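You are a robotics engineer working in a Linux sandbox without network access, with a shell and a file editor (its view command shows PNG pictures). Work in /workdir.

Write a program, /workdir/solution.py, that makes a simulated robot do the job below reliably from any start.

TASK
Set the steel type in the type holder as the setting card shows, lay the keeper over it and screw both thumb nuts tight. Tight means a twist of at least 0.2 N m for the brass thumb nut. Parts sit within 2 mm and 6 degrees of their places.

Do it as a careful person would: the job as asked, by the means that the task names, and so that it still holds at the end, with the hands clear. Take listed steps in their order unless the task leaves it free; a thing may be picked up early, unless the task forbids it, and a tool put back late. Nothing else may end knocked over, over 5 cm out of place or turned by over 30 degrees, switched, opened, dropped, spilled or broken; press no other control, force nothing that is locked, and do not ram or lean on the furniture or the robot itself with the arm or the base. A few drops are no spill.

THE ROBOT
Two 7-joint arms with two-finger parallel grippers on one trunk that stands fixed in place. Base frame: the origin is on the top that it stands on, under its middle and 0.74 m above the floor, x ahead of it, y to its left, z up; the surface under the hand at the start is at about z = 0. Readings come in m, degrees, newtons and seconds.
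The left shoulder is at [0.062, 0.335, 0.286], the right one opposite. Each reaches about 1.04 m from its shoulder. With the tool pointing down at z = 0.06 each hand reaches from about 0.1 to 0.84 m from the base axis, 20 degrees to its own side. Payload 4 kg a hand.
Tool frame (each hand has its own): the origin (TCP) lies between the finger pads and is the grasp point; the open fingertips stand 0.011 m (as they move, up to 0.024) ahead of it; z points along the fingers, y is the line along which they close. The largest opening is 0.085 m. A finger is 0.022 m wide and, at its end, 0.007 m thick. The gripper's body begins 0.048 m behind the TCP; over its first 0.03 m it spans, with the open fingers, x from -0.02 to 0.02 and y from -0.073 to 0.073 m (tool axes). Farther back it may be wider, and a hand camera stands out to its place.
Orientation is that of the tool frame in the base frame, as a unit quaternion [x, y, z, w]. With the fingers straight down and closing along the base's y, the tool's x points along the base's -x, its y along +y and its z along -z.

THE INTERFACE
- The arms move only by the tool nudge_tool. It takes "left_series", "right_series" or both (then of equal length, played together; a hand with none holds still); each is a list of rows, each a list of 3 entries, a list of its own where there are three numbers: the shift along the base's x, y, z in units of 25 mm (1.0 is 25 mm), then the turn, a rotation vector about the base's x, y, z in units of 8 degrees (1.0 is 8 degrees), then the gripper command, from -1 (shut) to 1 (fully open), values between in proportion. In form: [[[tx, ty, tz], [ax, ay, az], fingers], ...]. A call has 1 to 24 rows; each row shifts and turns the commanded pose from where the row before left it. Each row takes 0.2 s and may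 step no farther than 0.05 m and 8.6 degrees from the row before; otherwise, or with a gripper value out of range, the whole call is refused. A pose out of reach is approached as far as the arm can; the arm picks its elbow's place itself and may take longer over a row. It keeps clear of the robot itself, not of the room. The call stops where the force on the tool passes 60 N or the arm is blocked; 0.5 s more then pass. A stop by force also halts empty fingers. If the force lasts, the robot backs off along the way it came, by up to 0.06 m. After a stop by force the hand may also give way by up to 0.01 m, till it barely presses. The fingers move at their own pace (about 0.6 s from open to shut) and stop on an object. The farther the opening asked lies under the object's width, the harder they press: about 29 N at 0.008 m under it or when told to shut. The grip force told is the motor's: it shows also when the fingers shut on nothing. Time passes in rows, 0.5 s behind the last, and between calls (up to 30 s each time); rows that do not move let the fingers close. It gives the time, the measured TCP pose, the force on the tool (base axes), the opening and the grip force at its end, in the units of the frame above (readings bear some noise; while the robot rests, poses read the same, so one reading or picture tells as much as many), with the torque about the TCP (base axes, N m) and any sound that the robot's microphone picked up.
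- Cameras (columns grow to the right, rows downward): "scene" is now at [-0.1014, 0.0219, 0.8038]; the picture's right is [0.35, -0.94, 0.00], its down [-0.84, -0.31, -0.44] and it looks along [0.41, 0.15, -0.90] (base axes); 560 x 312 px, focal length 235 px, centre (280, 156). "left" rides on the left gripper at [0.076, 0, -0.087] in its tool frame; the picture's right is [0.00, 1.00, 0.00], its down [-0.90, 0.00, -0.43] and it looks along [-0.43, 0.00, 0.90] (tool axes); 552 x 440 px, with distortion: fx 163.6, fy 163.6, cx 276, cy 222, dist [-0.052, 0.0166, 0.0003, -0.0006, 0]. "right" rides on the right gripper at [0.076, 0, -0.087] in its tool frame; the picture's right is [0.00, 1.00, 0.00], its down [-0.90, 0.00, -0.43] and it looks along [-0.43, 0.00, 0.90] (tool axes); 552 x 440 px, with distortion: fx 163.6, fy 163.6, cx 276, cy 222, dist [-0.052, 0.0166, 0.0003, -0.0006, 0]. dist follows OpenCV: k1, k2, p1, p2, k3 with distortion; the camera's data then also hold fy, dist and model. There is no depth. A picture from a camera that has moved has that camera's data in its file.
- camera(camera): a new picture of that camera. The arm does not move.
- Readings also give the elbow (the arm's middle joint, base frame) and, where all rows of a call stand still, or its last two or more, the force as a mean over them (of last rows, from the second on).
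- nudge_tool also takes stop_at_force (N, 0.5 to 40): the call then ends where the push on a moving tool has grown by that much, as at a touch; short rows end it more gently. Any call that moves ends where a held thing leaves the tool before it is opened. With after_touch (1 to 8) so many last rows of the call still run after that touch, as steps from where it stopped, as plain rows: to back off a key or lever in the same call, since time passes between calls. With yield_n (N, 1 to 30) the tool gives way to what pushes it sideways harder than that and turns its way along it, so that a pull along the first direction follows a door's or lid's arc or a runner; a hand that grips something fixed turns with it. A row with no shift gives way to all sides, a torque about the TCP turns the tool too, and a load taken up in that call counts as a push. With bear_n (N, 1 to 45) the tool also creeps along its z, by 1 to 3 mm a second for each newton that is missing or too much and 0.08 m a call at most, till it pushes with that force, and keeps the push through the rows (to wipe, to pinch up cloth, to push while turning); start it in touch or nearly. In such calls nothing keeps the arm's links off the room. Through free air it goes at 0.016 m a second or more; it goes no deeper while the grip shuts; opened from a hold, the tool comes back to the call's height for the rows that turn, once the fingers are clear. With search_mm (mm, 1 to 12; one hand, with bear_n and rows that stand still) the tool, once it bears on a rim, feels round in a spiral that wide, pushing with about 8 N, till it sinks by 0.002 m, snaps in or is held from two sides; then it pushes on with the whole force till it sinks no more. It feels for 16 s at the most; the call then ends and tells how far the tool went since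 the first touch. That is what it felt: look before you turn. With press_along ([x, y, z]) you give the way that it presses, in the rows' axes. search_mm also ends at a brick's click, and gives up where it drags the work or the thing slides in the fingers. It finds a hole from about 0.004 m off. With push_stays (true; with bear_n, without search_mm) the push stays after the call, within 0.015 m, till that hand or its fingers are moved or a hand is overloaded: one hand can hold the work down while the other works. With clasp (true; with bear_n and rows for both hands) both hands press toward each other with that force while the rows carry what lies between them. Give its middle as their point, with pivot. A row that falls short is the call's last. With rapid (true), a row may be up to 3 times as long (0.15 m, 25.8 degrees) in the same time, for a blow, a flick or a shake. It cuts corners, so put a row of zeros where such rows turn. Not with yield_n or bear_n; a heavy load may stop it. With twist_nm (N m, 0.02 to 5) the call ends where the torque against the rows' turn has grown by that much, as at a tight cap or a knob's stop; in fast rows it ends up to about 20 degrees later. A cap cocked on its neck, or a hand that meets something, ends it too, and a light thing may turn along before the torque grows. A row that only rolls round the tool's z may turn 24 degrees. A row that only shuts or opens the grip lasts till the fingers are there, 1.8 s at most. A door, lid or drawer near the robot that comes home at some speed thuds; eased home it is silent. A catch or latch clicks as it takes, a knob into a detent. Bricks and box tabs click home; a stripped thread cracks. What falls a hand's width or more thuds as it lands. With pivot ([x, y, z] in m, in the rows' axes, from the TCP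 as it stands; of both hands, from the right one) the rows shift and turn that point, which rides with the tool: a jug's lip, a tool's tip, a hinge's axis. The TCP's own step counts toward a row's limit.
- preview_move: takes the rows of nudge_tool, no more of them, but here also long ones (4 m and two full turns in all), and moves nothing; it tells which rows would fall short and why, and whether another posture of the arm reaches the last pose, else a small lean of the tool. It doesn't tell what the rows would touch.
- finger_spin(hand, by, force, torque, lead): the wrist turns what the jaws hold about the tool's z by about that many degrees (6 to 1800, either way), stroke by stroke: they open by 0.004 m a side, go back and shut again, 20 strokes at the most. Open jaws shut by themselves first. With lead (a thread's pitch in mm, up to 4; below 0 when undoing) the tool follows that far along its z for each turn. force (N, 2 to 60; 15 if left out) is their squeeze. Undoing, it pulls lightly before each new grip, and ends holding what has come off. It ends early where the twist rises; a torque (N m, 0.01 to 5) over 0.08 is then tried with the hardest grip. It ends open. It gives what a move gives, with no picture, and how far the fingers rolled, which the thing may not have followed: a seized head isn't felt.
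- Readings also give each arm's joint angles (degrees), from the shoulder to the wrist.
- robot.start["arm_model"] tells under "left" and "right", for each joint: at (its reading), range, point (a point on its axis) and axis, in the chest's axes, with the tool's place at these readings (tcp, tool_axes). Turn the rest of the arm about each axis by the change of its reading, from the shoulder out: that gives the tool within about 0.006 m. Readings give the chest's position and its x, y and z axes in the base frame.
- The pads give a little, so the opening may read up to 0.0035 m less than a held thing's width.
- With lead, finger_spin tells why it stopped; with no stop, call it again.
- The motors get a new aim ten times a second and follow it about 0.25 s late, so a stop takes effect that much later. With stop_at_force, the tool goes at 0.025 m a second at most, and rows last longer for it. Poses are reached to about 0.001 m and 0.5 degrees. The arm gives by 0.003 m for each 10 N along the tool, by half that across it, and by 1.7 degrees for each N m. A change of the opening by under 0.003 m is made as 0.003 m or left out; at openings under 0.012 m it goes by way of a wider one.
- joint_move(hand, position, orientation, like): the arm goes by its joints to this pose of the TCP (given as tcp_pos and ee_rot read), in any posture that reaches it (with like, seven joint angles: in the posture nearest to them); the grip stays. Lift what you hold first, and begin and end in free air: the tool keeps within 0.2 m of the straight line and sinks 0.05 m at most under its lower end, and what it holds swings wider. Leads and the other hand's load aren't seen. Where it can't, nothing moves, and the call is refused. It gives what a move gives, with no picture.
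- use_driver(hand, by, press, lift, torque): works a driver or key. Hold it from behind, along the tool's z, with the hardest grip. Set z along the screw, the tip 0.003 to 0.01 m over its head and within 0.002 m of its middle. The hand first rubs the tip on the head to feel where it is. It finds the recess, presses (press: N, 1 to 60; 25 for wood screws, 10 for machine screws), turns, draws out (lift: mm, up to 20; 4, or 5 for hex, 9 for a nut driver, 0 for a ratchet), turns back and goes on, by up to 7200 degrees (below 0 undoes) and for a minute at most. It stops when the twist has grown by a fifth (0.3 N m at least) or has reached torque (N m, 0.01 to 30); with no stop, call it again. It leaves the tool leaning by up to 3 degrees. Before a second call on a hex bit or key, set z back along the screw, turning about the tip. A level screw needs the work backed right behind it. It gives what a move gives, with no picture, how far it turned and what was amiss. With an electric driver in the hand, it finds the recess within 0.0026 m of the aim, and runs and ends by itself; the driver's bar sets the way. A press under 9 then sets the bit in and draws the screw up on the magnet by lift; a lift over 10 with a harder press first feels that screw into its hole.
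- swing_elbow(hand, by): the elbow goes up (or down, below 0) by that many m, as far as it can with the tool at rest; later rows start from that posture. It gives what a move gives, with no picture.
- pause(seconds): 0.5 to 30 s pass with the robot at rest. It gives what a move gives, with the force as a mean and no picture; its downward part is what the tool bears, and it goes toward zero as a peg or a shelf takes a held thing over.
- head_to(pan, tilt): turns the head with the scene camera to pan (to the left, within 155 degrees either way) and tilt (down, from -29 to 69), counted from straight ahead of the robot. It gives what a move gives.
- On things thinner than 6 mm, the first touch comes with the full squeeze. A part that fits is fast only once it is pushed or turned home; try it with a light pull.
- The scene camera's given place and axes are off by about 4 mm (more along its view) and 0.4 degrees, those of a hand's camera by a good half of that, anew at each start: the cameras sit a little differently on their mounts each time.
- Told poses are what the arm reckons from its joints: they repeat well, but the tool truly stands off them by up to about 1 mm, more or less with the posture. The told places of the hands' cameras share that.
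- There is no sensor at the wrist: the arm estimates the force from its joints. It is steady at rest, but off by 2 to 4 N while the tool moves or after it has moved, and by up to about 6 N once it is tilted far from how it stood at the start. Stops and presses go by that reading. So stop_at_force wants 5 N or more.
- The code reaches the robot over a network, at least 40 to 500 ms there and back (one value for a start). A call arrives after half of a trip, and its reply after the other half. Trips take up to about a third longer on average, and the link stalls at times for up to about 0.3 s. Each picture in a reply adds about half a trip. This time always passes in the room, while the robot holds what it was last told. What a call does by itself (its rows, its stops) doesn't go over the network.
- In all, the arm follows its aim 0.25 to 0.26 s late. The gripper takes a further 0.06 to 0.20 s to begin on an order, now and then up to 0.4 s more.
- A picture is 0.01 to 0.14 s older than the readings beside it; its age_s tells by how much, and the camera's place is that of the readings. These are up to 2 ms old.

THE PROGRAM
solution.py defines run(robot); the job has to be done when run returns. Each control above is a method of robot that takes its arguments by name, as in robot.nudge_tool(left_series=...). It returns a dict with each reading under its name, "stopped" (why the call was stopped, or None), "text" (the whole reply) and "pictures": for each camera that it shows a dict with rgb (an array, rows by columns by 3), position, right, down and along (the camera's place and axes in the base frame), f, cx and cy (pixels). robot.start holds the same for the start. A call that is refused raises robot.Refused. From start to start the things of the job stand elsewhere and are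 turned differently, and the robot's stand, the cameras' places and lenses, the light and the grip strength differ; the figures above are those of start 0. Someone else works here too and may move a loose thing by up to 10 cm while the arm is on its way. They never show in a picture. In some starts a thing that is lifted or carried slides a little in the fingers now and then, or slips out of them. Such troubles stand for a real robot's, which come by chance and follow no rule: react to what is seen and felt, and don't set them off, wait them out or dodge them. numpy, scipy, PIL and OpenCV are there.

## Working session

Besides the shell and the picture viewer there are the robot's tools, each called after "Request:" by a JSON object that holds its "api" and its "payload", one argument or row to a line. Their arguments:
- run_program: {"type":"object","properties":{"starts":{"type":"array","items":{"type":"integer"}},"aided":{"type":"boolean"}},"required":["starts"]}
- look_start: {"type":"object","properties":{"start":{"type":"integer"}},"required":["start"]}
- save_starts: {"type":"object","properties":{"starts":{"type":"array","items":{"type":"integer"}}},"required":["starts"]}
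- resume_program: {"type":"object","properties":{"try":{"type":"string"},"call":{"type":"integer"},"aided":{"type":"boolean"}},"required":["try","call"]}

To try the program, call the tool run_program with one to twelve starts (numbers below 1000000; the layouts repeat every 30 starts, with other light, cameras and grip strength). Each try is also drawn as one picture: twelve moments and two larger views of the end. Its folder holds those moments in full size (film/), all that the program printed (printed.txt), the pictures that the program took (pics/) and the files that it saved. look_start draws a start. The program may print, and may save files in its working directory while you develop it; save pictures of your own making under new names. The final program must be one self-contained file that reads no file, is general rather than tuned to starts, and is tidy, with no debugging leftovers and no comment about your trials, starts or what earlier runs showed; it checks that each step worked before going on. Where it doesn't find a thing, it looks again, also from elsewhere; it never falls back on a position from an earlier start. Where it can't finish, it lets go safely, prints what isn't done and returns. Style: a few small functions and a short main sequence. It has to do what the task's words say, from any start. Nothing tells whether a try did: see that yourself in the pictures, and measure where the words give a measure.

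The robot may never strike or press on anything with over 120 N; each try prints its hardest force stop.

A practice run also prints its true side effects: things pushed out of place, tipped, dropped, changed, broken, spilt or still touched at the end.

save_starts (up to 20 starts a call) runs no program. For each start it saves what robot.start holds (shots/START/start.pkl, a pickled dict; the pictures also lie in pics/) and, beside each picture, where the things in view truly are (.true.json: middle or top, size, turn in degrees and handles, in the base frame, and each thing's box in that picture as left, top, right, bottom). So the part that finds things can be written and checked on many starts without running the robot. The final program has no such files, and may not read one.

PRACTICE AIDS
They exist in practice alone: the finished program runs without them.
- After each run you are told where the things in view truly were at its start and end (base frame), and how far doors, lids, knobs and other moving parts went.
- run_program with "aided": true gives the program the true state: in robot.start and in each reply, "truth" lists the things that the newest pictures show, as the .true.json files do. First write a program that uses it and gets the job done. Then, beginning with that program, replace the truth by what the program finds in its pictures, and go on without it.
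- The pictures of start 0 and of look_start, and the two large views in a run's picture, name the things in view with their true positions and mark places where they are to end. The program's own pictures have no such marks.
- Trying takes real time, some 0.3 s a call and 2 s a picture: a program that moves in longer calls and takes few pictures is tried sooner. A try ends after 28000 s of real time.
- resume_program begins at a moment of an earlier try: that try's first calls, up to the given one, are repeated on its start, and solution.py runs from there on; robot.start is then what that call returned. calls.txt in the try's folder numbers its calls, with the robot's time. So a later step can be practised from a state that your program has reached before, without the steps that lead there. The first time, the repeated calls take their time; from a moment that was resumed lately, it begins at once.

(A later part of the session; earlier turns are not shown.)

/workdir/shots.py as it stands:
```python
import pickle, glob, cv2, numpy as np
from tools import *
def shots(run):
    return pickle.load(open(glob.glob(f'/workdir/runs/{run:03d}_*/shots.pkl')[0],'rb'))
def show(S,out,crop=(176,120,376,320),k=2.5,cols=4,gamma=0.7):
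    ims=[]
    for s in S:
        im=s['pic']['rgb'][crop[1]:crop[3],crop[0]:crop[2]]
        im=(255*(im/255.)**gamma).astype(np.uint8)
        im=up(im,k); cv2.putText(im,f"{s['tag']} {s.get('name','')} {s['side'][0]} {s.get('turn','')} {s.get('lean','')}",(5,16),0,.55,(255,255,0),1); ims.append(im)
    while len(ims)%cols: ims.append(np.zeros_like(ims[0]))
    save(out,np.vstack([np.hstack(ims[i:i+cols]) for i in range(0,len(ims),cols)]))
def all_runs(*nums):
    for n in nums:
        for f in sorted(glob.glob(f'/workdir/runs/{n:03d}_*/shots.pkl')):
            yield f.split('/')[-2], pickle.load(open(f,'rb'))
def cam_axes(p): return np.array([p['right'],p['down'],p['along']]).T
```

```bash
cd /workdir && cat src/camera.py src/things.py
```

```text
# ---------------------------------------------------------------- cameras

MOUNT_SPREAD = [0.002] * 3 + [0.2] * 3 + [0.005]


class Lens:
    """What has been learnt about one hand camera."""

    def __init__(self):
        self.mount = np.zeros(7)      # error of its told place, axes and focal length
        self.calibrated = False
        self.mat = None               # the colour in which it shows the mat


class View:
    """One picture of a hand camera, with the channels in which things stand out."""

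    def __init__(self, picture, lens, tool, opening):
        self.data, self.lens, self.tool, self.opening = picture, lens, tool, opening
        self.told = frame(picture["position"], np.array([picture[k] for k in ("right", "down", "along")]).T)
        rgb = picture["rgb"].astype(np.float32)
        if lens.mat is None:
            pixels = rgb[:220].reshape(-1, 3) + 4
            greenness = pixels[:, 1] / pixels[:, 0]
            green = pixels[greenness > np.percentile(greenness, 60)]
            lens.mat = np.median(green / green[:, 1:2], axis=0)
        red, green, blue = np.moveaxis(rgb / lens.mat, -1, 0)
        self.light, self.dark, self.warm, self.yellow = rgb.mean(-1), -rgb.mean(-1), red - green, green - blue
        red, green, blue = (np.log(cv2.GaussianBlur(colour, (0, 0), 0.7) + 6) for colour in (red, green, blue))
        self.mat = 1 - ramp(np.hypot(red - green, blue - green), 0.1, 0.17)
        self.golden = ramp(green - blue, 0.07, 0.17) * ramp(red - green, 0.1, 0.2)
        self.pale = (1 - self.mat) * (1 - self.golden) * ramp(self.light / np.median(self.light[:220]), 0.6, 0.9)

    @property
    def origin(self):
        return moved(self.told, self.lens.mount)[:3, 3]

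    def project(self, points, mount=None):
        mount = self.lens.mount if mount is None else mount
        x, y, z = np.moveaxis(place_points(inv(moved(self.told, mount)), points), -1, 0)
        return to_pixels(self.data, x, y, z / (1 + mount[6]))

    def shows(self, pixels):
        return in_picture(self.data, pixels, self.opening)

    def sample(self, channel, pixels):
        return cv2.remap(getattr(self, channel), pixels.astype(np.float32), None, cv2.INTER_CUBIC,
                         borderMode=cv2.BORDER_REPLICATE)

    def rectify(self, channel, plane, width, depth, cell):
        """The picture as it lies on the xy plane of a frame, and where that plane is seen."""
        pixels = self.project(place_points(plane, lattice(width, depth, cell)))
        return self.sample(channel, pixels), self.shows(pixels)


def to_pixels(camera, x, y, z):
    z = np.maximum(z, 0.3 * np.hypot(x, y) + 1e-6)
    x, y = x / z, y / z
    k1, k2, p1, p2, k3 = camera["dist"]
    r = x * x + y * y
    scale = 1 + r * (k1 + r * (k2 + r * k3))
    return np.stack([camera["cx"] + camera["f"] * (x * scale + 2 * p1 * x * y + p2 * (r + 2 * x * x)),
                     camera["cy"] + camera["fy"] * (y * scale + p1 * (r + 2 * y * y) + 2 * p2 * x * y)], -1)


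def in_picture(camera, pixels, opening):
    """Whether pixels lie in the picture and are not hidden by the gripper."""
    height, width = camera["rgb"].shape[:2]
    column, row = pixels[..., 0], pixels[..., 1]
    across, ahead = abs(column - camera["cx"]) / camera["f"], (row - camera["cy"]) / camera["f"]
    gap = opening / 0.246
    free = (ahead < 0.075 + 0.55 * np.maximum(across - gap - 0.09, 0)) | ((across < gap - 0.04) & (ahead < 0.55))
    return free & (column > 4) & (column < width - 5) & (row > 4) & (row < height - 5)


def match(view, pattern, plane, cell, reach):
    """Slide a pattern over the xy plane of a frame; returns the best likeness and the frame there."""
    extra = round(reach / cell)
    rows, columns = np.array(pattern.shape) + 2 * extra
    picture = view.rectify("light", plane, columns * cell, rows * cell, cell)[0]
    scores = cv2.matchTemplate(picture, pattern.astype(np.float32), cv2.TM_CCOEFF_NORMED)
    row, column = np.unravel_index(scores.argmax(), scores.shape)
    return float(scores.max()), moved(plane, [(column - extra) * cell, (extra - row) * cell, 0])


# An outline is an array of rows: a point on an edge, and the direction out of the thing there.

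def rectangle(width, depth, z, corner=0.003):
    rows = []
    for size, half, way in ((width, depth / 2, [0, 1, 0]), (depth, width / 2, [1, 0, 0])):
        steps = np.linspace(-size / 2 + corner, size / 2 - corner, int(90 * np.sqrt(size)))
        for out in (np.array(way), -np.array(way)):
            rows += [np.r_[out * half + np.cross(UP, out) * s + z * UP, out] for s in steps]
    return np.array(rows)


def circle(radius, z, count=28):
    out = np.array([spin(angle)[:, 0] for angle in np.arange(count) * 360 / count])
    return np.c_[out * radius + z * UP, out]


def find_edges(view, channel, outline, where, reach):
    """Which of the outline's points show, with their edges' pixels, normals and strengths."""
    points, out = place_points(where, outline[:, :3]), outline[:, 3:] @ where[:3, :3].T
    pixels = view.project(points)
    side_shows = np.sum(unit(view.origin - points) * out, axis=1) * outline[:, 2] > 0.0008
    keep = view.shows(pixels) & ~side_shows
    if not keep.any():
        return keep, np.zeros((0, 2)), np.zeros((0, 2)), np.zeros(0)
    points, out, pixels = points[keep], out[keep], pixels[keep]
    run = unit(view.project(points + 0.001 * np.cross(where[:3, 2], out)) - pixels)
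    normal = run[:, ::-1] * [1, -1]
    normal *= np.sign(np.sum(normal * (view.project(points + 0.001 * out) - pixels), axis=1))[:, None]
    steps = np.arange(-reach - 3, reach + 3.1, 0.25)
    line = pixels[:, None] + steps[:, None] * normal[:, None]
    profile = sum(view.sample(channel, line + side * run[:, None]) for side in (-1, 0, 1)) / 3
    fall = -gaussian_filter1d(profile, 3.5, axis=1, order=1)[:, 11:-11]
    best = fall[:, 1:-1].argmax(1) + 1
    before, peak, after = (fall[np.arange(len(fall)), best + k] for k in (-1, 0, 1))
    crest = (peak > before) & (peak >= after) & (peak > 0.35)
    offset = steps[best + 11] + 0.125 * (after - before) / np.maximum(2 * peak - before - after, 1e-6)
    strength = np.where(crest, np.minimum(peak / (0.6 * np.percentile(peak, 70) + 1e-6), 1), 0) ** 2
    return keep, pixels + np.clip(offset, -reach, reach)[:, None] * normal, normal, strength


def align(views, channel, outline, where, spread, reach=5.0, held=False, calibrate=False):
    """Move a frame till its outline lies on the pictures' edges; returns it and the share that fits.

    spread tells how far the frame may be off in its own six freedoms. A held frame is given in
    the tool frame. With calibrate, the camera's mounting error is found as well.
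    """
    spread = np.r_[spread, MOUNT_SPREAD if calibrate else []]
    free = np.flatnonzero(spread)
    change = np.r_[np.zeros(6), views[0].lens.mount if calibrate else []]
    starts = [view.tool @ where if held else where for view in views]

    def misses(trial):
        mount = trial[6:] if calibrate else None
        return np.concatenate([
            np.sum((view.project(place_points(moved(start, trial), outline[keep, :3]), mount) - pixels) * normal, 1)
            for view, start, (keep, pixels, normal, _) in zip(views, starts, found)])

    for width in (reach, reach / 2, 2.0, 1.5):
        found = [find_edges(view, channel, outline, moved(start, change), width) for view, start in zip(views, starts)]
        strength = np.concatenate([edges[3] for edges in found])
        if np.count_nonzero(strength) < 6:
            return where, 0.0
        miss = misses(change)
        slopes = np.array([misses(change + 0.01 * spread * np.eye(len(spread))[i]) - miss for i in free]).T * 100
        step = np.zeros(len(free))
        for scale in (width, width / 2, width / 4, width / 4):
            weight = strength / (1 + ((miss + slopes @ step) / scale) ** 2) ** 2
            step = -np.linalg.solve(slopes.T * weight @ slopes + np.eye(len(free)),
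                                    slopes.T @ (weight * miss) + change[free] / spread[free])
        change[free] += step * spread[free]
        if calibrate:
            views[0].lens.mount = change[6:].copy()
    return moved(where, change), float(np.mean((abs(misses(change)) < 0.8) & (strength > 0.1)))


# ---------------------------------------------------------------- things on the bench
# A thing's frame lies under its middle; x runs along it, y to its back, z up.

class Shape:
    """What a kind of thing looks like: its size, its top edge and the channels that show it."""

    def __init__(self, name, size, outline, colour="golden", edge="yellow", yaws=range(-180, 0, 3)):
        self.name, self.size, self.outline = name, np.array(size), outline
        self.colour, self.edge, self.yaws = colour, edge, yaws
        self.inside = outline[:, :2] - 0.005 * outline[:, 3:5]
        self.outside = outline[:, :2] + 0.009 * outline[:, 3:5]


class Thing:
    def __init__(self, shape, where, glyph=None):
        self.shape, self.where, self.glyph = shape, where, glyph

    @property
    def place(self):
        return self.where[:3, 3]

    @property
    def upright(self):
        return self.where[2, 2] > 0.99

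    @property
    def lowest(self):
        return place_points(self.where, self.shape.size * UP / 2)[2] - abs(self.where[2, :3]) @ self.shape.size / 2

    def corners(self, border=0.0):
        width, depth, height = self.shape.size + [2 * border, 2 * border, 0]
        return place_points(self.where, [[x * width / 2, y * depth / 2, height] for x in (-1, 1) for y in (-1, 1)])

    def distance(self, points):
        """How far points are from the thing's bounding box."""
        half = self.shape.size / 2
        return np.max(abs(place_points(inv(self.where), points) - half * UP) - half, axis=-1)


def holder_outline():
    """The holder's top edge but for the middle of its ends, which the studs' bosses may hide."""
    sides = rectangle(0.245, 0.056, 0.0228)
    ends = [[x * 0.1225, y * v, 0.0228, x, 0, 0] for x in (-1, 1) for y in (-1, 1) for v in np.linspace(.017, .025, 6)]
    return np.r_[sides[sides[:, 4] != 0], ends]


HOLDER = Shape("holder", (0.245, 0.056, 0.0228), holder_outline(), "pale", "warm")
BLOCK = Shape("type block", (0.135, 0.1, 0.015), rectangle(0.135, 0.1, 0.015), edge="warm")
KEEPER = Shape("keeper", (0.24, 0.034, 0.005), rectangle(0.24, 0.034, 0.005, corner=0.006))
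NUT = Shape("nut", (0.027, 0.027, 0.016), circle(0.0135, 0.016), yaws=[0])
TYPE = Shape("type", (0.012, 0.017, 0.038), rectangle(0.012, 0.017, 0.038))
BOARD = Shape("board", (0.42, 0.3, 0.0), rectangle(0.42, 0.3, 0.0), "pale", yaws=range(-130, -49, 2))
BOARD.inside = np.array([[u, 0.01] for u in np.linspace(-0.2, 0.2, 40)])       # a board is found by its foot
BOARD.outside = np.r_[BOARD.inside - [0, 0.02], [[-0.222, 0.002], [0.222, 0.002]] * 4]
BOARD_FACE = moved(np.eye(4), [0, 0, 0, 60, 0, 0])

SLOTS = [[u, 0.03, 0.006] for u in (-.032, 0, .032)] + [[u, -0.03, 0.006] for u in (-.048, -.016, .016, .048)]
POCKETS = [[(i - 4.5) * 0.016, 0, 0.008] for i in range(10)]
STUDS = [[-0.105, 0, 0.053], [0.105, 0, 0.053]]
KEEPER_ON_REST, KEEPER_SEATED = 0.0178, 0.0365


def footprint(views, shape, centre, size, cell):
    """Maps of where the shape's colour stands and where the mat shows: 1 yes, -1 no, 0 unseen."""
    planes = [frame(centre + z * UP) for z in (0, shape.size[2])]
    own = mat = count = 0
    for view in views:
        (low, seen), (high, seen_too) = (view.rectify(shape.colour, plane, *size, cell) for plane in planes)
        seen &= seen_too
        own += seen * (2 * np.minimum(low, high) - 1)
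        mat += seen * (2 * np.maximum(*(view.rectify("mat", plane, *size, cell)[0] for plane in planes)) - 1)
        count += seen
    return own / np.maximum(count, 1), mat / np.maximum(count, 1)


def search(views, shape, centre, size, count=1, cell=0.004):
    """The frames, with scores from 0 to 1, at which a shape stands out most from the mat in an area."""
    own, mat = footprint(views, shape, centre, size, cell)
    half = int(norm(shape.outside, axis=1).max() / cell) + 1

    def share(values, points, yaw):
        columns, rows = np.round(points @ spin(yaw)[:2, :2].T / cell).astype(int).T
        kernel = np.zeros((2 * half + 1, 2 * half + 1), np.float32)
        np.add.at(kernel, (half - rows, half + columns), 1 / len(points))
        return ramp(cv2.filter2D(values.astype(np.float32), -1, kernel, borderType=cv2.BORDER_CONSTANT), -0.2, 1)

    scores = np.sqrt([share(own, shape.inside, yaw) * share(mat, shape.outside, yaw) for yaw in shape.yaws])
    places, best, found = lattice(*size, cell) + centre, cv2.GaussianBlur(scores.max(0), (3, 3), 0.6), []
    for _ in range(count):
        at = np.unravel_index(best.argmax(), best.shape)
        yaw = shape.yaws[gaussian_filter1d(scores[:, at[0], at[1]], 0.6).argmax()]
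        found.append((float(best[at]), flat_frame(*places[at], yaw)))
        best[norm(places - places[at], axis=-1) < 1.3 * half * cell] = -1
    return found
```

```bash
cd /workdir && cat src/glyphs.py src/bench.py
```

```text
# ---------------------------------------------------------------- the card and the glyphs

CELL_PITCH, CELL_SIZE, ROW_HEIGHT = 0.039, (0.035, 0.0565), 0.129      # the card's drawing of the row
CELLS = [np.array([(i - 4.5) * CELL_PITCH, 0, 0]) for i in range(len(POCKETS))]
CELL_EDGES = np.vstack([rectangle(*CELL_SIZE, 0)[::3] + np.r_[cell, 0, 0, 0] for cell in CELLS])
CARD_TO_TYPE = np.array([0.302, 0.259, 1])
GLYPH_SIZE, GLYPH_CELL = (0.0098, 0.0122), 0.0002
TYPE_TOP = TYPE.size * UP


def find_row(view, board):
    """The card's drawing of the row on a board: its likeness and its frame."""
    u, v, _ = abs(np.moveaxis(lattice(0.41, 0.07, 0.002), -1, 0))
    in_cell = (u < 5 * CELL_PITCH) & (abs(u % CELL_PITCH - CELL_PITCH / 2) < CELL_SIZE[0] / 2) & (v < CELL_SIZE[1] / 2)
    pattern = np.pad(np.where(in_cell, 0.25, 0.6), 8, constant_values=0.9)
    return match(view, pattern, moved(board @ BOARD_FACE, [0, ROW_HEIGHT, 0]), 0.002, 0.03)


def read_glyphs(view, board):
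    """The card's glyphs, drawn as they look on the type; None if they cannot be made out."""
    row, fit = align([view], "dark", CELL_EDGES, find_row(view, board)[1], [0.005, 0.005, 0.005, 2, 2, 1], 3.0)
    spots = lattice(*GLYPH_SIZE, GLYPH_CELL) / CARD_TO_TYPE
    pixels = np.array([view.project(place_points(row, spots + cell)) for cell in CELLS])
    if fit > 0.8 and view.shows(pixels).all():
        return [cv2.GaussianBlur(view.sample("light", cell), (0, 0), 2.0) for cell in pixels]
    return None


def find_glyph(view, glyph, where, reach):
    """Look for a glyph on the head of a type near a frame; returns the likeness and the type's frame."""
    likeness, top = match(view, glyph, moved(where, TYPE_TOP), GLYPH_CELL, reach)
    return likeness, moved(top, -TYPE_TOP)


def find_foot(view, where):
    """Look for the lower edge of the side that a type turns to the camera.

    Returns the likeness, the middle of that edge in the type's frame, and where it seems to be.
    """
    toward = place_points(inv(where), view.origin)[:2]
    axis = int(abs(toward[1]) > abs(toward[0]))
    out = np.eye(3)[axis] * np.sign(toward[axis])
    u, v, _ = np.moveaxis(lattice(TYPE.size[1 - axis] + 0.007, 0.014, GLYPH_CELL), -1, 0)
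    pattern = cv2.GaussianBlur(1.0 - ((abs(u) < TYPE.size[1 - axis] / 2) & (v > 0)), (0, 0), 3.0)
    side = frame(out * TYPE.size / 2, np.c_[np.cross(UP, out), UP, out])
    likeness, found = match(view, pattern, where @ side, GLYPH_CELL, 0.009)
    return likeness, side[:3, 3], found[:3, 3]


def see_held_type(views, glyph, held):
    """How a type sits in the fingers, as a frame in the tool frame; None if that cannot be seen."""
    marks = []
    for view in views:
        likeness, where = find_glyph(view, glyph, view.tool @ held, 0.008)
        if likeness > 0.6:
            marks.append((view, TYPE_TOP, view.project(place_points(where, TYPE_TOP))))
        likeness, point, seen = find_foot(view, view.tool @ held)
        if likeness > 0.75:
            marks.append((view, point, view.project(seen)))
    if len({tuple(point) for _, point, _ in marks}) < 2:
        return None
    pinch = frame([0, 0, 0.016])
    spread = np.array([0.0004, 0.001, 0.0004, 2.0, 2.0, 0.003])       # in the tool frame; last, the slide

    def changed(change):
        return moved(moved(pinch, np.r_[change[:5], 0]) @ inv(pinch) @ held, change[5] * UP)

    def misses(trial):
        trial_held = changed(trial * spread)
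        return np.concatenate([trial] + [(view.project(place_points(view.tool @ trial_held, point)) - pixel) / 0.35
                                         for view, point, pixel in marks])

    return changed(least_squares(misses, np.zeros(6), loss="soft_l1", f_scale=2.0).x * spread)


# ---------------------------------------------------------------- finding things

MIDDLE, AREA = np.array([0.33, 0.0, 0.0]), (0.66, 1.36)      # the part of the bench within the arms' reach
FLAT_SPREAD = [0.005, 0.005, 0, 0, 0, 3]


def varied(poses, apart=40):
    """Those of the poses whose yaw differs well from that of all earlier ones."""
    chosen = []
    for pose in poses:
        if all(abs(wrap(pose[3] - other[3])) > apart for other in chosen):
            chosen.append(pose)
    return chosen


class Bench:
    """The two arms, of which one works at a time, and what is known of the things before them."""

    def __init__(self, robot):
        self.robot = robot
        self.arms = [Arm(robot, side) for side in ("left", "right")]
        self.busy = self.card = self.holder = self.keeper = self.clutter = None
        self.blocks, self.nuts, self.types = [], [], []

    @property
    def things(self):
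        return [self.holder, self.keeper] + self.blocks + self.nuts + self.types

    def use(self, arm):
        if self.busy not in (None, arm):
            self.busy.park()
        self.busy = arm
        if self.holder is not None and not arm.lens.calibrated:
            calibrate(self, arm)

    def views(self, points, toward=UP, nearest=0.15, count=3):
        """Pictures of these points, taken one by one from different places, the best first."""
        options = [(pose[2] + 0.03 * (arm is not self.busy) + 0.02 * rank, arm, pose) for arm in self.arms
                   for rank, pose in enumerate(varied(arm.viewpoints(points, toward, nearest)))]
        for _, arm, pose in sorted(options, key=lambda option: option[0])[:count]:
            self.use(arm)
            arm.rise_to(TRAVEL_HEIGHT)
            if arm.route(arm.pose, pose) is not None:
                yield arm.look(pose)

    def shift(self, thing, where):
        """Note a thing's new frame; what stands in or on it has gone along."""
        change = where @ inv(thing.where)
        for other in self.things:
            if thing.shape in (HOLDER, BLOCK) and other is not thing and thing.distance(other.place * [1, 1, 0]) <= 0:
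                other.where = change @ other.where
        thing.where = where


def survey(bench):
    """Look over the bench from above the boards till everything is found."""
    for arm in bench.arms:
        arm.rise_to(0.31, 0.04)
    for arm in bench.arms:
        arm.park()
    views = []
    for bearing, turn, lean in ((-30, -140, 12), (-52, -128, 5), (-15, -100, 20)):
        for arm in bench.arms:
            bench.use(arm)
            views.append(arm.look(arm.from_polar([bearing * arm.sign, 0.42, 0.31, turn * arm.sign, lean])))
        if take_stock(bench, views):
            return
    raise Trouble("the card, the holder, the keeper, two type blocks and two nuts were not all found")


def take_stock(bench, views):
    def best(shape, count, z=0.0, area=AREA, least=0.52):
        found = search(views, shape, MIDDLE + z * UP, area, count)
        return [Thing(shape, where) for score, where in found if score > least]

    boards = best(BOARD, 2, area=(0.75, 1.8), least=0.88)
    holder, keeper, blocks = best(HOLDER, 1), best(KEEPER, 1, KEEPER_ON_REST), best(BLOCK, 2)
    nuts = [nut for nut in best(NUT, 6) if all(other.distance(nut.place) > 0.004 for other in blocks)
            and all(other.distance(nut.place + KEEPER_ON_REST * UP) > 0.004 for other in keeper)]
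    likeness = [max(find_row(view, board.where)[0] for view in views) for board in boards]
    if not (holder and keeper and len(blocks) == 2 and len(nuts) >= 2 and max(likeness, default=0) > 0.15):
        return False
    (bench.holder,), (bench.keeper,), bench.blocks, bench.nuts = holder, keeper, blocks, nuts[:2]
    bench.card = boards[int(np.argmax(likeness))].where
    mat = cv2.medianBlur(footprint(views, NUT, MIDDLE, AREA, 0.005)[1].astype(np.float32), 3)
    bench.clutter = cKDTree(lattice(*AREA, 0.005)[mat < 0.2] + MIDDLE)
    face = lattice(*BOARD.size[:2], 0.01).reshape(-1, 3) + [0, BOARD.size[1] / 2, 0]
    for arm in bench.arms:
        arm.boards = cKDTree(np.vstack([place_points(board.where @ BOARD_FACE, face) for board in boards]))
    return True


def find_again(bench, thing, views, reach=0.13):
    """Search pictures for a thing near where it was; returns whether it was found."""
    shape = thing.shape
    rivals = [other for other in bench.things if other is not thing and other.shape.colour == shape.colour
              and other.shape is not TYPE]
    side = 2 * reach + shape.size[0] + 0.03
    for score, where in search(views, shape, thing.place, (side, side), 3, 0.003):
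        if score > 0.52 and all(other.distance(np.r_[where[:2, 3], other.place[2]]) > 0 for other in rivals):
            if abs(wrap(heading(where) - heading(thing.where))) > 90:
                where = moved(where, [0, 0, 0, 0, 0, 180])
            where, fit = align(views, shape.edge, shape.outline, where, FLAT_SPREAD)
            if fit > 0.6:
                bench.shift(thing, where)
                return True
    return False


def locate(bench, thing):
    """Look at a thing from above, and farther round if it is not there; returns the picture."""
    for border, reach in ((0.01, 0.05), (0.1, 0.13)):
        for view in bench.views(thing.corners(border), count=2):
            if find_again(bench, thing, [view], reach):
                return view
    raise Trouble(f"the {thing.shape.name} is not to be found")


def calibrate(bench, arm):
    """Learn how a hand's camera is mounted by seeing the holder from several sides."""
    for nearest in (0.15, 0.22):
        offsets = lattice(0.25, 0.15, 0.05).reshape(-1, 3) @ bench.holder.where[:3, :3].T
        poses = varied(arm.viewpoints(bench.holder.corners(0.012), nearest=nearest, offsets=offsets))[:6]
        arm.rise_to(TRAVEL_HEIGHT)
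        views = [arm.look(pose) for pose in sorted(poses, key=lambda pose: arm.to_polar(pose)[3])
                 if arm.route(arm.pose, pose) is not None]
        if not views:
            return
        where, fit = bench.holder.where, 0.0
        for reach in (8.0, 3.0):
            where, fit = align(views, "warm", HOLDER.outline, where, [.01, .01, 0, 0, 0, 3], reach, calibrate=True)
        if fit > 0.7:
            bench.shift(bench.holder, where)
            arm.lens.calibrated = True
            return
        arm.lens.mount = np.zeros(7)
        find_again(bench, bench.holder, views[-1:])
    raise Trouble(f"the {arm.side} camera does not show the holder clearly")


def read_card(bench):
    """The glyphs for the pockets, from left to right."""
    row = moved(bench.card @ BOARD_FACE, [0, ROW_HEIGHT, 0])
    corners = place_points(row, [[u, v, 0] for u in np.linspace(-0.21, 0.21, 7) for v in (-0.04, 0.04)])
    for view in bench.views(corners, place_points(row, unit(np.array([0, 0.4, 1]))) - row[:3, 3], 0.2, count=5):
        glyphs = read_glyphs(view, bench.card)
        if glyphs:
            return glyphs
    raise Trouble("the setting card cannot be read")


def read_block(view, block, glyphs):
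    """For each slot of a block, the likeness and frame of its type, taken for each of the glyphs."""
    both_ways = [[[find_glyph(view, glyph, moved(where, slot), 0.0025) for glyph in glyphs] for slot in SLOTS]
                 for where in (block.where, moved(block.where, [0, 0, 0, 0, 0, 180]))]
    return max(both_ways, key=lambda slots: sum(max(found[0] for found in slot) for slot in slots))


def choose_type(bench, glyphs):
    """The piece of type for each glyph; the spare pieces are noted as things, too."""
    for attempt in range(3):
        slots = []
        for block in bench.blocks:
            for view in bench.views(block.corners(0.012) + 0.025 * UP, nearest=0.125 + 0.01 * attempt):
                if find_again(bench, block, [view]):
                    slots += read_block(view, block, glyphs)
                    break
            else:
                locate(bench, block)
        likeness = np.array([[found[0] for found in slot] for slot in slots]).reshape(-1, len(glyphs))
        wanted, chosen = linear_sum_assignment(-likeness.T)
        if len(slots) == 2 * len(SLOTS) and likeness[chosen, wanted].min() > 0.72:
            line = [Thing(TYPE, slots[slot][i][1], glyphs[i]) for i, slot in zip(wanted, chosen)]
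            spare = [Thing(TYPE, max(slot, key=lambda found: found[0])[1]) for i, slot in enumerate(slots) if i not in chosen]
            bench.types = line + spare
            return line
    raise Trouble("the type that the card asks for is not all to be found")
```

```bash
cd /workdir && cat src/handling.py src/rescue.py src/job.py
```

```text
# ---------------------------------------------------------------- taking and placing

Way = namedtuple("Way", "cost arm pick width opening goal")
LIFT = 0.06

# Pinches: turn of the hand on the part, depth of the fingertips under its top, its width there, play, cost.
PINCHES = {
    TYPE: [(turn, 0.008, 0.012, 0.009, 18) if turn % 180 else (turn, 0.018, 0.017, 0.015, 0) for turn in range(0, 360, 90)],
    KEEPER: [(turn, 0.008, 0.034, play, cost) for turn in (0, 180) for play, cost in ((0.016, 0), (0.008, 20))],
    NUT: [(turn, 0.0095, 0.027, play, cost) for turn in range(0, 360, 20) for play, cost in ((0.016, 0), (0.008, 20))]}
SEAT_LEANS = {TYPE: range(-36, 37, 4), KEEPER: [0], NUT: [0]}
# Heights of a part's underside: where it meets its seat, under which it has entered, to which it is lowered.
ENTRY = {TYPE: (0.0228, 0.0195, 0.017), KEEPER: (0.053, 0.04, 0.034), NUT: (0.053, 0.0517, 0.044)}
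SPIN_STROKE = [-45, -90, -135, -175]


def finger_points(pose, opening):
    """Points on the outside of the fingers."""
    return place_points(tool_frame(pose), [
        [x, side * (opening / 2 + out), tip_ahead(opening) - back] for x in (-0.011, 0, 0.011) for side in (-1, 1)
        for back, out in ((0, 0), (0, 0.008), (0.012, 0.014), (0.025, 0.02), (0.04, 0.03))])


def grips(part, leans):
    """The hand poses that pinch a part, with these leans against its axis: (cost, pose, width, opening)."""
    floor = 0.001 + (max(0.0, part.lowest) if part.shape is TYPE else 0.0)
    for turn, depth, width, play, cost in PINCHES[part.shape]:
        for lean in leans:
            pose, side = np.r_[0, 0, part.shape.size[2] - (depth if part.upright else 0.018), turn, lean], np.sign(lean)
            corner = side * spin(turn)[:, 0] * (0.011 - 0.0001 * abs(lean))      # the pads' foremost corner
            tool = part.where @ tool_frame(shifted(pose, corner + tool_axes(pose) @ [0.011 * side, 0, -tip_ahead(width)]))
            if abs(tool[2, 1]) < 0.25 and tool[2, 2] < -0.5:
                pose = hand_pose(tool)
                pose[2] += max(0.0, floor - finger_points(pose, width)[:, 2].min())
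                yield cost + abs(lean), pose, width, width + play


def carried(pose, old, new):
    """The hand pose that goes along when a frame is moved."""
    return hand_pose(new @ inv(old) @ tool_frame(pose))


def options(bench, part, goals, leans):
    """All ways to take a part to one of some frames, the best first."""
    others = [other for other in bench.things if other is not part]
    ways = []
    for cost, pick, width, opening in grips(part, leans):
        gap = min(other.distance(finger_points(pick, opening)).min() for other in others)
        if gap > 0:
            ways += [Way(cost + 5000 * max(0, 0.006 - gap), None, pick, width, opening, goal) for goal in goals]
    if not ways:
        return []
    stations = np.array([[way.pick, carried(way.pick, part.where, way.goal)] for way in ways])
    strokes = SPIN_STROKE if part.shape is NUT and goals[0][2, 3] > 0 else []
    poses = np.hstack([stations, raised(stations, LIFT)] + [stations[:, 1:] + [0, 0, 0, turn, 0] for turn in strokes])
    found = []
    for arm in bench.arms:
        rolls = abs(arm.posture(poses.reshape(-1, 5))[2]).reshape(len(ways), -1).max(1)
        found += [way._replace(arm=arm, cost=way.cost + 1500 * max(0, 0.012 - margin) + 0.15 * max(0, roll - 90))
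                  for way, margin, roll in zip(ways, arm.margin(poses), rolls) if margin > 0]
    return sorted(found, key=lambda way: way.cost)


def approach(bench, part, ways):
    """Bring a hand over a part by the first way that the arm can follow to its end; None if there is none."""
    for way in ways[:15]:
        arm, place = way.arm, carried(way.pick, part.where, way.goal)
        bench.use(arm)
        arm.rise_to(TRAVEL_HEIGHT)
        there, on = arm.route(arm.pose, over(way.pick)), arm.route(over(way.pick), over(place))
        if there is not None and on is not None and arm.in_reach(
                np.vstack([there[::3], there[-1], way.pick, there[-1], on[::3], on[-1], place])):
            arm.opening = way.opening
            arm.go(there)
            return way
    return None


def over(pose):
    return raised(pose, max(LIFT, TRAVEL_HEIGHT - pose[2]))


def confirm(view, part):
    """A part's frame as a close picture shows it; None if it is not there."""
    if part.shape is TYPE:
        likeness, where = find_glyph(view, part.glyph, part.where, 0.005)
        return where if likeness > 0.7 else None
    where, fit = align([view], part.shape.edge, part.shape.outline, part.where, FLAT_SPREAD)
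    return where if fit > 0.6 else None


def pick_up(part, way):
    """Take the part under the hand and lift it."""
    arm = way.arm
    arm.go(raised(way.pick, 0.035), 0.0125)
    where = confirm(arm.look(), part) if part.upright else part.where
    if where is None:
        raise Trouble(f"the {part.shape.name} is no longer where it was")
    pick, part.where = carried(way.pick, part.where, where), where
    arm.go(raised(pick, 0.03), 0.008)
    arm.steer(np.zeros(3), pick[:3], [0.02, 0.008, 0.0])
    held = inv(arm.tool) @ part.where
    if abs(arm.set_opening(0.0) - way.width) > 0.004:
        arm.set_opening(way.opening)
        raise Trouble(f"the fingers did not close on the {part.shape.name}")
    arm.part, arm.held = part, held
    arm.go(over(arm.pose), 0.02)


def see_held(views, part, held):
    """How a part sits in the fingers, as a frame in the tool frame; None if that cannot be seen."""
    if part.shape is TYPE:
        return see_held_type(views, part.glyph, held)
    spread = [0.001, 0.001, 0.002, 1, 3, 1] if part.shape is KEEPER else [0.001, 0.001, 0.001, 0, 0, 0]
    held, fit = align(views, part.shape.edge, part.shape.outline, held, spread, 8.0, held=True)
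    return held if fit > 0.55 else None


def take_aim(bench, arm, base, seat):
    """Measure the held part and what it is to go on in the same two pictures."""
    middles = arm.viewpoints(base.corners(0.006), UP, 0.13, hand_pose(base.where @ seat @ inv(arm.held)),
                             np.linspace(-0.108, 0.108, 7)[:, None] * base.where[:3, 0], share=0.5)
    pairs = [[shifted(middle, side * tool_axes(middle)[:, 1]) for side in (-0.04, 0.04)] for middle in middles[:200]]
    for pair in [pair for pair in pairs if arm.margin(pair) > 0 ][:12:3]:
        if arm.route(arm.pose, pair[0]) is None:
            continue
        views = [arm.look(side) for side in pair]
        if arm.width < 0.006:
            raise Trouble("a part slipped out of the fingers")
        where, fit = align(views, base.shape.edge, base.shape.outline, base.where, [.003, .003, .001, 0, 0, 1], 3.0)
        held = see_held(views, arm.part, arm.held)
        if fit <= 0.7:
            find_again(bench, base, views)
        elif held is not None:
            bench.shift(base, where)
            arm.held = held
            return
    raise Trouble(f"the {arm.part.shape.name} in the hand and the {base.shape.name} cannot be made out")


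def hover(arm, goal):
    """Bring the held part to just above a frame."""
    arm.travel(raised(hand_pose(goal @ inv(arm.held)), 0.045))
    arm.steer(arm.held[:3, 3], goal[:3, 3], [0.027, 0.012, 0.003])


def insert(bench, arm, base, goal):
    """Lower the held part onto its seat on the base till it has entered."""
    seat = inv(base.where) @ goal
    mouth, entered, end = ENTRY[arm.part.shape]
    for nudge in ([0, 0], [0, 0], [1, 0], [-1, 0], [0, 1], [0, -1]):
        take_aim(bench, arm, base, seat)
        goal = moved(base.where, np.r_[nudge, 0] * 0.0013) @ seat
        hover(arm, moved(goal, (mouth - goal[2, 3]) * UP))
        if end + arm.feel_down(arm.held[:3, 3], end) < entered:
            arm.part.where = base.where @ seat
            return
        arm.go(raised(arm.pose, 0.045), 0.01)
    raise Trouble(f"the {arm.part.shape.name} does not go onto its seat")


def let_go(arm):
    arm.set_opening(arm.width + 0.011)
    arm.part = None
    arm.go(raised(arm.pose, 0.045), 0.015)


def free_spots(bench, part):
    """Frames in which a part can stand on the bare mat, the nearest to the holder first."""
    places = sorted(lattice(0.5, 0.9, 0.04).reshape(-1, 3) + MIDDLE, key=lambda place: norm(place - bench.holder.place))
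    spots = []
    for spot in (flat_frame(*place, yaw) for place in places for yaw in range(0, 360, 45)):
        rim = place_points(spot, part.shape.outline[::3, :3] * [1, 1, 0])
        if bench.clutter.query(rim)[0].min() > 0.035 and all(
                other.distance(rim).min() > 0.04 for other in bench.things if other is not part):
            spots.append(spot)
    return spots[:400]


def put_down(arm, spots):
    """Stand the held part on the first of these frames that the arm can reach."""
    arm.rise_to(TRAVEL_HEIGHT)
    for spot in spots:
        place = hand_pose(spot @ inv(arm.held))
        if arm.margin([place, over(place)]) > 0 and arm.route(arm.pose, over(place)) is not None:
            arm.travel(over(place))
            hover(arm, moved(spot, 0.005 * UP))
            arm.feel_down(arm.held[:3, 3], -0.006, 5.0)
            arm.part.where = spot
            return let_go(arm)
    raise Trouble(f"there is no free spot for the {arm.part.shape.name}")


def fetch(bench, part, goals, base):
    """Take a part and lower it onto one of some frames on the base; returns the arm that still holds it.

    A part that cannot go there from where it lies is first stood on a free spot.
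    """
    for _ in range(3):
        way = approach(bench, part, options(bench, part, goals, SEAT_LEANS[part.shape]) if part.upright else [])
        if way:
            pick_up(part, way)
            insert(bench, way.arm, base, way.goal)
            return way.arm
        spots = [spot for spot in free_spots(bench, part)[::5]
                 if options(bench, Thing(part.shape, spot), goals[::3], [0])]
        way = approach(bench, part, options(bench, part, spots, range(-64, 65, 8)))
        if not way:
            break
        pick_up(part, way)
        put_down(way.arm, [way.goal] + spots)
    raise Trouble(f"no hand can take the {part.shape.name} to its place")


def clear_hand(bench):
    """After a mishap, put down what is still held and lift the hand clear."""
    arm = bench.busy
    arm.reply = bench.robot.pause(seconds=1.0)
    if arm.part and arm.width > 0.006:
        put_down(arm, free_spots(bench, arm.part))
    elif arm.part:
        arm.part.where, arm.part = arm.tool @ arm.held, None
    arm.rise_to(TRAVEL_HEIGHT)


def look_for(bench, part):
    if part.shape is TYPE:
        for block in bench.blocks:
            if block.distance(part.place) <= 0:
                locate(bench, block)
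    else:
        locate(bench, part)


# ---------------------------------------------------------------- the job

TWIST = 0.35
THREAD_PITCH = 1.25      # mm
NUT_SEATED = KEEPER_SEATED + KEEPER.size[2]


def persist(bench, step, part, *where):
    """Do a step with a part; after a mishap clear the hand, look for the part and try again."""
    for tries_left in range(3, -1, -1):
        try:
            return step(bench, part, *where)
        except Trouble:
            if not tries_left:
                raise
        clear_hand(bench)
        locate(bench, bench.holder)
        look_for(bench, part)


def pocket(bench, index):
    return moved(bench.holder.where, POCKETS[index])


def stands_in_pocket(bench, view, piece, index):
    return find_glyph(view, piece.glyph, pocket(bench, index), 0.003)[0] > 0.7


def set_type(bench, piece, index):
    if norm(piece.place - pocket(bench, index)[:3, 3]) < 0.004 and piece.upright:
        return
    arm = fetch(bench, piece, [pocket(bench, index)], bench.holder)
    let_go(arm)
    if not stands_in_pocket(bench, arm.look(), piece, index):
        raise Trouble("a piece of type does not stand in its pocket")


def set_line(bench):
    """Set the type that the card shows, first all that the working arm can take, and check the line."""
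    def needs_other_arm(index):
        ways = options(bench, line[index], [pocket(bench, index)], SEAT_LEANS[TYPE])
        return not ways or ways[0].arm is not bench.busy

    line = choose_type(bench, read_card(bench))
    missing = range(len(line))
    for _ in range(3):
        for index in sorted(missing, key=needs_other_arm):
            persist(bench, set_type, line[index], index)
        view = locate(bench, bench.holder)
        missing = [index for index, piece in enumerate(line) if not stands_in_pocket(bench, view, piece, index)]
        if not missing:
            return
        for index in missing:
            look_for(bench, line[index])
    raise Trouble("the line of type does not match the card")


def seats_on_holder(bench, place, turns):
    return [moved(bench.holder.where, [*place, 0, 0, turn]) for turn in turns]


def is_seated(bench, part, place):
    """Whether pictures from two sides show a part lying level at a place on the holder."""
    views = list(bench.views(np.r_[bench.holder.corners(0.01), part.corners()], count=2))
    holder = align(views, HOLDER.edge, HOLDER.outline, bench.holder.where, FLAT_SPREAD)[0]
    spread = [0.003, 0.003, 0.004] + ([0, 2, 1] if part.shape is KEEPER else [0, 0, 0])
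    part.where, fit = align(views, part.shape.edge, part.shape.outline, part.where, spread)
    bench.holder.where = holder
    miss = place_points(inv(holder), part.place) - place
    return fit > 0.6 and norm(miss[:2]) < 0.003 and abs(miss[2]) < 0.003 and part.where[2, 2] > np.cos(np.radians(1.5))


def place_keeper(bench, keeper):
    let_go(fetch(bench, keeper, seats_on_holder(bench, KEEPER_SEATED * UP, (0, 180)), bench.holder))
    if not is_seated(bench, keeper, KEEPER_SEATED * UP):
        raise Trouble("the keeper does not lie flat over the type")


def lay_keeper(bench):
    locate(bench, bench.keeper)
    persist(bench, place_keeper, bench.keeper)


def tighten(bench, arm):
    """Spin the nut in the fingers down its stud; returns whether it came tight on the keeper."""
    for _ in range(8):
        arm.reply = bench.robot.finger_spin(hand=arm.side, by=1800, force=15, torque=TWIST, lead=THREAD_PITCH)
        arm.aim, arm.opening = arm.tool, arm.width
        height = place_points(arm.tool, arm.held[:3, 3])[2]
        if "rose to the torque" in arm.reply["text"] or height < NUT_SEATED - 0.008:
            break
    return "rose to the torque" in arm.reply["text"] and abs(height - NUT_SEATED) < 0.004


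def screw_nut(bench, nut, stud):
    arm = fetch(bench, nut, seats_on_holder(bench, stud, range(0, 360, 20)), bench.keeper)
    tight = tighten(bench, arm)
    let_go(arm)
    nut.where = moved(bench.holder.where, [*stud[:2], NUT_SEATED])
    if not (tight and is_seated(bench, nut, [*stud[:2], NUT_SEATED])):
        raise Trouble("a thumb nut is not tight on the keeper")


def screw_nuts(bench):
    def cost(nuts):
        ways = [options(bench, nut, seats_on_holder(bench, stud, range(0, 360, 20)), [0]) for nut, stud in zip(nuts, STUDS)]
        return sum(found[0].cost if found else 1000 for found in ways)

    for nut, stud in zip(min(bench.nuts, bench.nuts[::-1], key=cost), STUDS):
        locate(bench, nut)
        persist(bench, screw_nut, nut, stud)


def withdraw(bench):
    try:
        clear_hand(bench)
        bench.busy.park()
    except Trouble as trouble:
        print(f"The hand could not be withdrawn: {trouble}.")


def run(robot):
    bench = Bench(robot)
    steps = [(survey, "finding the parts"), (set_line, "setting the type"),
             (lay_keeper, "laying the keeper"), (screw_nuts, "screwing the thumb nuts tight")]
    try:
        while steps:
            steps[0][0](bench)
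            steps.pop(0)
    except (Trouble, robot.Refused) as trouble:
        print(f"Stopped: {trouble}. Not done: {', '.join(name for _, name in steps)}.")
    withdraw(bench)
```

```bash
cd /workdir && cat src/devlog.py dev.py tmp/t27.py
```

```text
# ======================= development only =======================
import pickle, time, traceback, sys
np.set_printoptions(precision=2, suppress=True, linewidth=220)
T0 = time.time(); LOG = []; SHOTS = []; DEV = dict(truth=[], bench=None, clock=0)
def say(*a): LOG.append(f"[{DEV['clock']:.0f}s {time.time()-T0:.0f}] " + ' '.join(str(x) for x in a))
def mm(v): return np.round(np.asarray(v) * 1000, 1).tolist()
class Proxy:
    def __init__(self, robot): self._r = robot; self.n = 0
    def __getattr__(self, name):
        f = getattr(self._r, name)
        if name in ('start', 'Refused'): return f
        def call(**k):
            r = f(**k); self.n += 1
            DEV['clock'] = r.get('clock', DEV['clock'])
            if name == 'camera': DEV['truth'] = r.get('truth') or []
            if r.get('stopped'): say('    #', self.n, name, 'STOP', r['stopped'][:110])
            if name == 'finger_spin': say('    #', self.n, 'spin', mm(r[k['hand'] + '_tcp_pos']), r[k['hand'] + '_width'], [l for l in r['text'].split('\n') if 'rolled' in l or 'twist' in l or 'turn' in l][:3])
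            if name == 'preview_move' and 'fall short' in r['text']: say('    preview:', r['text'][:300].replace('\n', ' | '))
            if r.get('sound') or r.get('sounds'): say('    #', self.n, 'SOUND', r.get('sound') or r.get('sounds'))
            return r
        return call
KEY = {'holder': 'type holder', 'keeper': 'keeper', 'nut': 'thumb nut', 'type': ' type', 'type block': 'block'}
def true_of(shape, where):
    c = place_points(where, shape.size * UP / 2)
    T = [t for t in DEV['truth'] if (t['name'].endswith(' type') if shape is TYPE else KEY[shape.name] in t['name'] and 'leaflet' not in t['name'])]
    if not T: return None
    t = min(T, key=lambda t: norm(np.array(t['centre']) - c))
    return t if norm(np.array(t['centre']) - c) < .035 else None
def err(shape, where):
    t = true_of(shape, where)
    if t is None: return 'n/a'
    d = place_points(where, shape.size * UP / 2) - t['centre']
    return f"{t['name']} err {mm(d[:2] if shape is HOLDER else d)} yaw {wrap(heading(where) - t.get('yaw', 0)):.1f} tilt {t.get('tilt')}"
def tilt(where): return round(float(np.degrees(np.arccos(np.clip(where[2, 2], -1, 1)))), 1)
def hook(name, after=None, before=None, owner=None):
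    old = getattr(owner, name) if owner else globals()[name]
    def new(*a, **k):
        if before: before(*a, **k)
        r = old(*a, **k)
        if after: after(r, *a, **k)
        return r
    setattr(owner, name, new) if owner else globals().__setitem__(name, new)
def _look(v, arm, pose=None):
    v.index = len(SHOTS)
    SHOTS.append(dict(tag=sys._getframe(2).f_code.co_name + '/' + sys._getframe(3).f_code.co_name, side=arm.side, pic=v.data, tcp=arm.read('tcp_pos'), rot=arm.read('ee_rot'), width=v.opening, q=arm.read('joint angles'), truth=DEV['truth'], pose=arm.pose, mount=arm.lens.mount.copy(), mat=arm.lens.mat, call=arm.robot.n))
hook('look', _look, owner=Arm)
hook('__init__', lambda r, b, robot: DEV.update(bench=b), owner=Bench)
hook('take_stock', lambda r, b, v: say('stock', r, r and [(t.shape.name, mm(t.place[:2]), round(heading(t.where))) for t in b.things], r and ('card', mm(b.card[:2, 3]), round(heading(b.card)))))
hook('calibrate', lambda r, b, arm: say('calibrated', arm.side, arm.lens.mount * [1e3, 1e3, 1e3, 1, 1, 1, 100], err(HOLDER, b.holder.where), 'shot', len(SHOTS)))
hook('find_again', lambda r, b, t, v, *a: say('find_again', t.shape.name, r, err(t.shape, t.where), 'shot', v[0].index))
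hook('read_glyphs', lambda r, v, b: say('read_glyphs', r is not None, 'shot', v.index))
def _assign(r, cost):
    L = -cost; rest = np.delete(L, r[1], axis=1)
    say('likeness', L[r], 'best spare', rest.max(1) if rest.size else None)
hook('linear_sum_assignment', _assign)
hook('approach', lambda r, b, part, ways: say('== call', b.robot.n, part.shape.name, r and (r.arm.side, 'pick', r.pick, 'goal', mm(r.goal[:3, 3]), 'cost', round(r.cost), 'of', len(ways), 'q', np.round(r.arm.read('joint angles')).astype(int).tolist())))
hook('confirm', lambda r, v, part: say('  confirm', None if r is None else (mm(r[:3, 3] - part.place), err(part.shape, r)), 'shot', v.index))
hook('pick_up', lambda r, part, way: say('  picked w', way.arm.width))
def _pre_aim(b, arm, base, seat): DEV['held'] = arm.held
def _aim(_, b, arm, base, seat):
    held, r, part = DEV['held'], arm.held, arm.part
    say('  aim shot', len(SHOTS) - 1, 'change', mm(r[:3, 3] - held[:3, 3]), Rotation.from_matrix(r[:3, :3] @ held[:3, :3].T).as_rotvec(degrees=True), '| held', err(part.shape, arm.tool @ r), '| base', err(base.shape, base.where), 'z', mm(base.place[2]))
hook('take_aim', _aim, _pre_aim)
hook('is_seated', lambda r, b, part, place: say('  seated', r, mm(place_points(inv(b.holder.where), part.place) - place), tilt(part.where), err(part.shape, part.where), err(HOLDER, b.holder.where)))
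hook('tighten', lambda r, b, arm: say('  tighten', r, mm(place_points(arm.tool, arm.held[:3, 3])[2])))
def _before_feel(arm, point, z, *a, **k):
    if not DEV.get('aided') or not DEV.get('probe', True): return
    part, held = arm.part, arm.held; arm.look(); t = true_of(part.shape, arm.tool @ held); h = [x for x in DEV['truth'] if x['name'] == 'type holder']
    if t and h:
        H = flat_frame(*h[0]['centre'][:2], 0, h[0]['yaw']); c = place_points(inv(H), t['centre'])
        c[0] -= {TYPE: (np.round(c[0] / .016 - .5) + .5) * .016, KEEPER: 0, NUT: .105 * np.sign(c[0])}[part.shape]
        e = arm.tool @ held; axis = H[:3, :3].T @ e[:3, 2] * part.shape.size[2] / 2
        cam = H[:3, :3].T @ arm.tool[:3, 0]
        say('  HOVER', part.shape.name, 'centre', mm(c), 'foot', mm(c - axis), 'tilt', t['tilt'], 'est', tilt(e), 'yaw', round(wrap(t['yaw'] - h[0]['yaw']), 1), 'cam', np.round(cam[:2], 1).tolist(), 'zerr', mm(place_points(e, part.shape.size * UP / 2)[2] - t['centre'][2]))
hook('feel_down', lambda r, arm, point, z, *a, **k: say('  felt to', mm(z + r), 'F', arm.read('ft_force')), _before_feel, owner=Arm)
_fg = find_glyph
def find_glyph(view, glyph, where, reach):
    r = _fg(view, glyph, where, reach); who = sys._getframe(1).f_code.co_name
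    if who not in ('<listcomp>', 'read_block'): say('     glyph', who, round(r[0], 2), mm((inv(where) @ r[1])[:2, 3]), err(TYPE, r[1]) if 'stands' in who else '')
    return r
hook('find_foot', lambda r, v, where: say('     foot', round(r[0], 2), mm(place_points(inv(where), r[2]) - r[1])))
_al = align
def align(views, channel, outline, where, spread, *a, **k):
    r = _al(views, channel, outline, where, spread, *a, **k)
    say('     align', sys._getframe(1).f_code.co_name, round(r[1], 2), mm((inv(where) @ r[0])[:3, 3]), Rotation.from_matrix((inv(where) @ r[0])[:3, :3]).as_rotvec(degrees=True))
    return r
_ti = Trouble.__init__
Trouble.__init__ = lambda self, *a: (say('TROUBLE', *a, 'call', DEV['bench'].robot.n), _ti(self, *a))[1]
_run = run
def run(robot):
    DEV['aided'] = bool(robot.start.get('truth'))
    try: _run(Proxy(robot))
    except Exception:
        say(traceback.format_exc()); print(traceback.format_exc()[-600:])
    finally:
        say('end'); pickle.dump(SHOTS, open('shots.pkl', 'wb')); open('log.txt', 'w').write('\n'.join(LOG) + '\n')
import sys, pickle, numpy as np
sys.path.insert(0,'/workdir')
from shots import *
from scipy.spatial.transform import Rotation
np.set_printoptions(precision=2,suppress=True,linewidth=220,legacy='1.25')
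def use(*names):
    g={}
    exec(compile(''.join(open(f'/workdir/src/{n}.py').read() for n in names),'src','exec'),g)
    return g
LAY=pickle.load(open('/workdir/layouts.pkl','rb'))
def view_of(g,s,lens):
    v=g['View'](s['pic'],lens,g['frame'](s['tcp'],Rotation.from_quat(s['rot']).as_matrix()),s['width']); v.s=s; return v
def views_of(g,S,tags,lenses=None):
    lenses=lenses if lenses is not None else {}
    return [view_of(g,s,lenses.setdefault(s['side'],g['Lens']())) for s in S if s['tag'] in tags]
from dev import *
g=use('motion','camera','things','glyphs','bench','handling','job'); globals().update(g)
import time
class R:
    def __init__(s,n): s.start=load(n)
def mk(n):
    L=LAY[n]; b=Bench(R(n))
    b.holder=Thing(HOLDER,flat_frame(*L['holder'],0,-90)); b.keeper=Thing(KEEPER,flat_frame(*L['keeper'][:2],.018,L['keeper'][2]))
    b.blocks=[Thing(BLOCK,flat_frame(*L[k][:2],0,L[k][2])) for k in 'AB']; b.nuts=[Thing(NUT,flat_frame(*x[:2],0,-180)) for x in L['nuts']]
    cards=[flat_frame(c[1],c[2],0,c[3])@frame([0,-.0965,0]) for c in L['cards']]
    face=lattice(.42,.3,.01).reshape(-1,3)+[0,.15,0]
    for a in b.arms:
        if cards: a.boards=cKDTree(np.vstack([place_points(c@BOARD_FACE,face) for c in cards]))
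    b.types=[Thing(TYPE,moved(k.where,s)) for k in b.blocks for s in SLOTS]
    return b,[b.types[i] for i in (6,3,11,12,0,5,7,9,13,2)]
if __name__=='__main__':
  for n in (0,1,2,3,6,8,20,29):
    b,line=mk(n); t0=time.time(); out=[]
    H=b.holder.where
    off=np.linspace(-.16,.16,9)[:,None]*H[:3,0]
    for i,p in enumerate(line):
        w=options(b,p,type_grips(p.where),[pocket(b,i)])
        c,arm,pick,op,goal=w[0]; place=carried(pick,p.where,goal)
        vp=arm.viewpoints(b.holder.corners(.006),like=place,offsets=off,share=.5,nearest=.13)
        vp=[m for m in vp[:300] if arm.margin([shifted(m,s*tool_axes(m)[:,1]) for s in (-.04,.04)])>=0][:1]
        if vp:
            eye=place_points(inv(H)@tool_frame(vp[0]),CAMERA_PLACE)
        out.append(f"{arm.side[0]}{'F' if op>.03 else 'S'}{pick[4]:.0f}"+(f"[{wrap(vp[0][3]-place[3]):.0f},{vp[0][4]-place[4]:.0f},e{eye[0]*100:.0f},{eye[2]*100:.0f}]" if vp else '[none]'))
    off=np.array([H[:3,:3]@[u,v,0] for u in (-.12,-.06,0,.06,.12) for v in (-.06,0,.06)])
    print(n,' '.join(out),f'{time.time()-t0:.1f}')
    for a in b.arms:
        v=varied(a.viewpoints(b.holder.corners(.012),offsets=off))
        print('    cal',a.side,[(round(p[3]),p[4],np.round(100*place_points(inv(H)@tool_frame(p),CAMERA_PLACE)).astype(int).tolist()) for p in v])
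```

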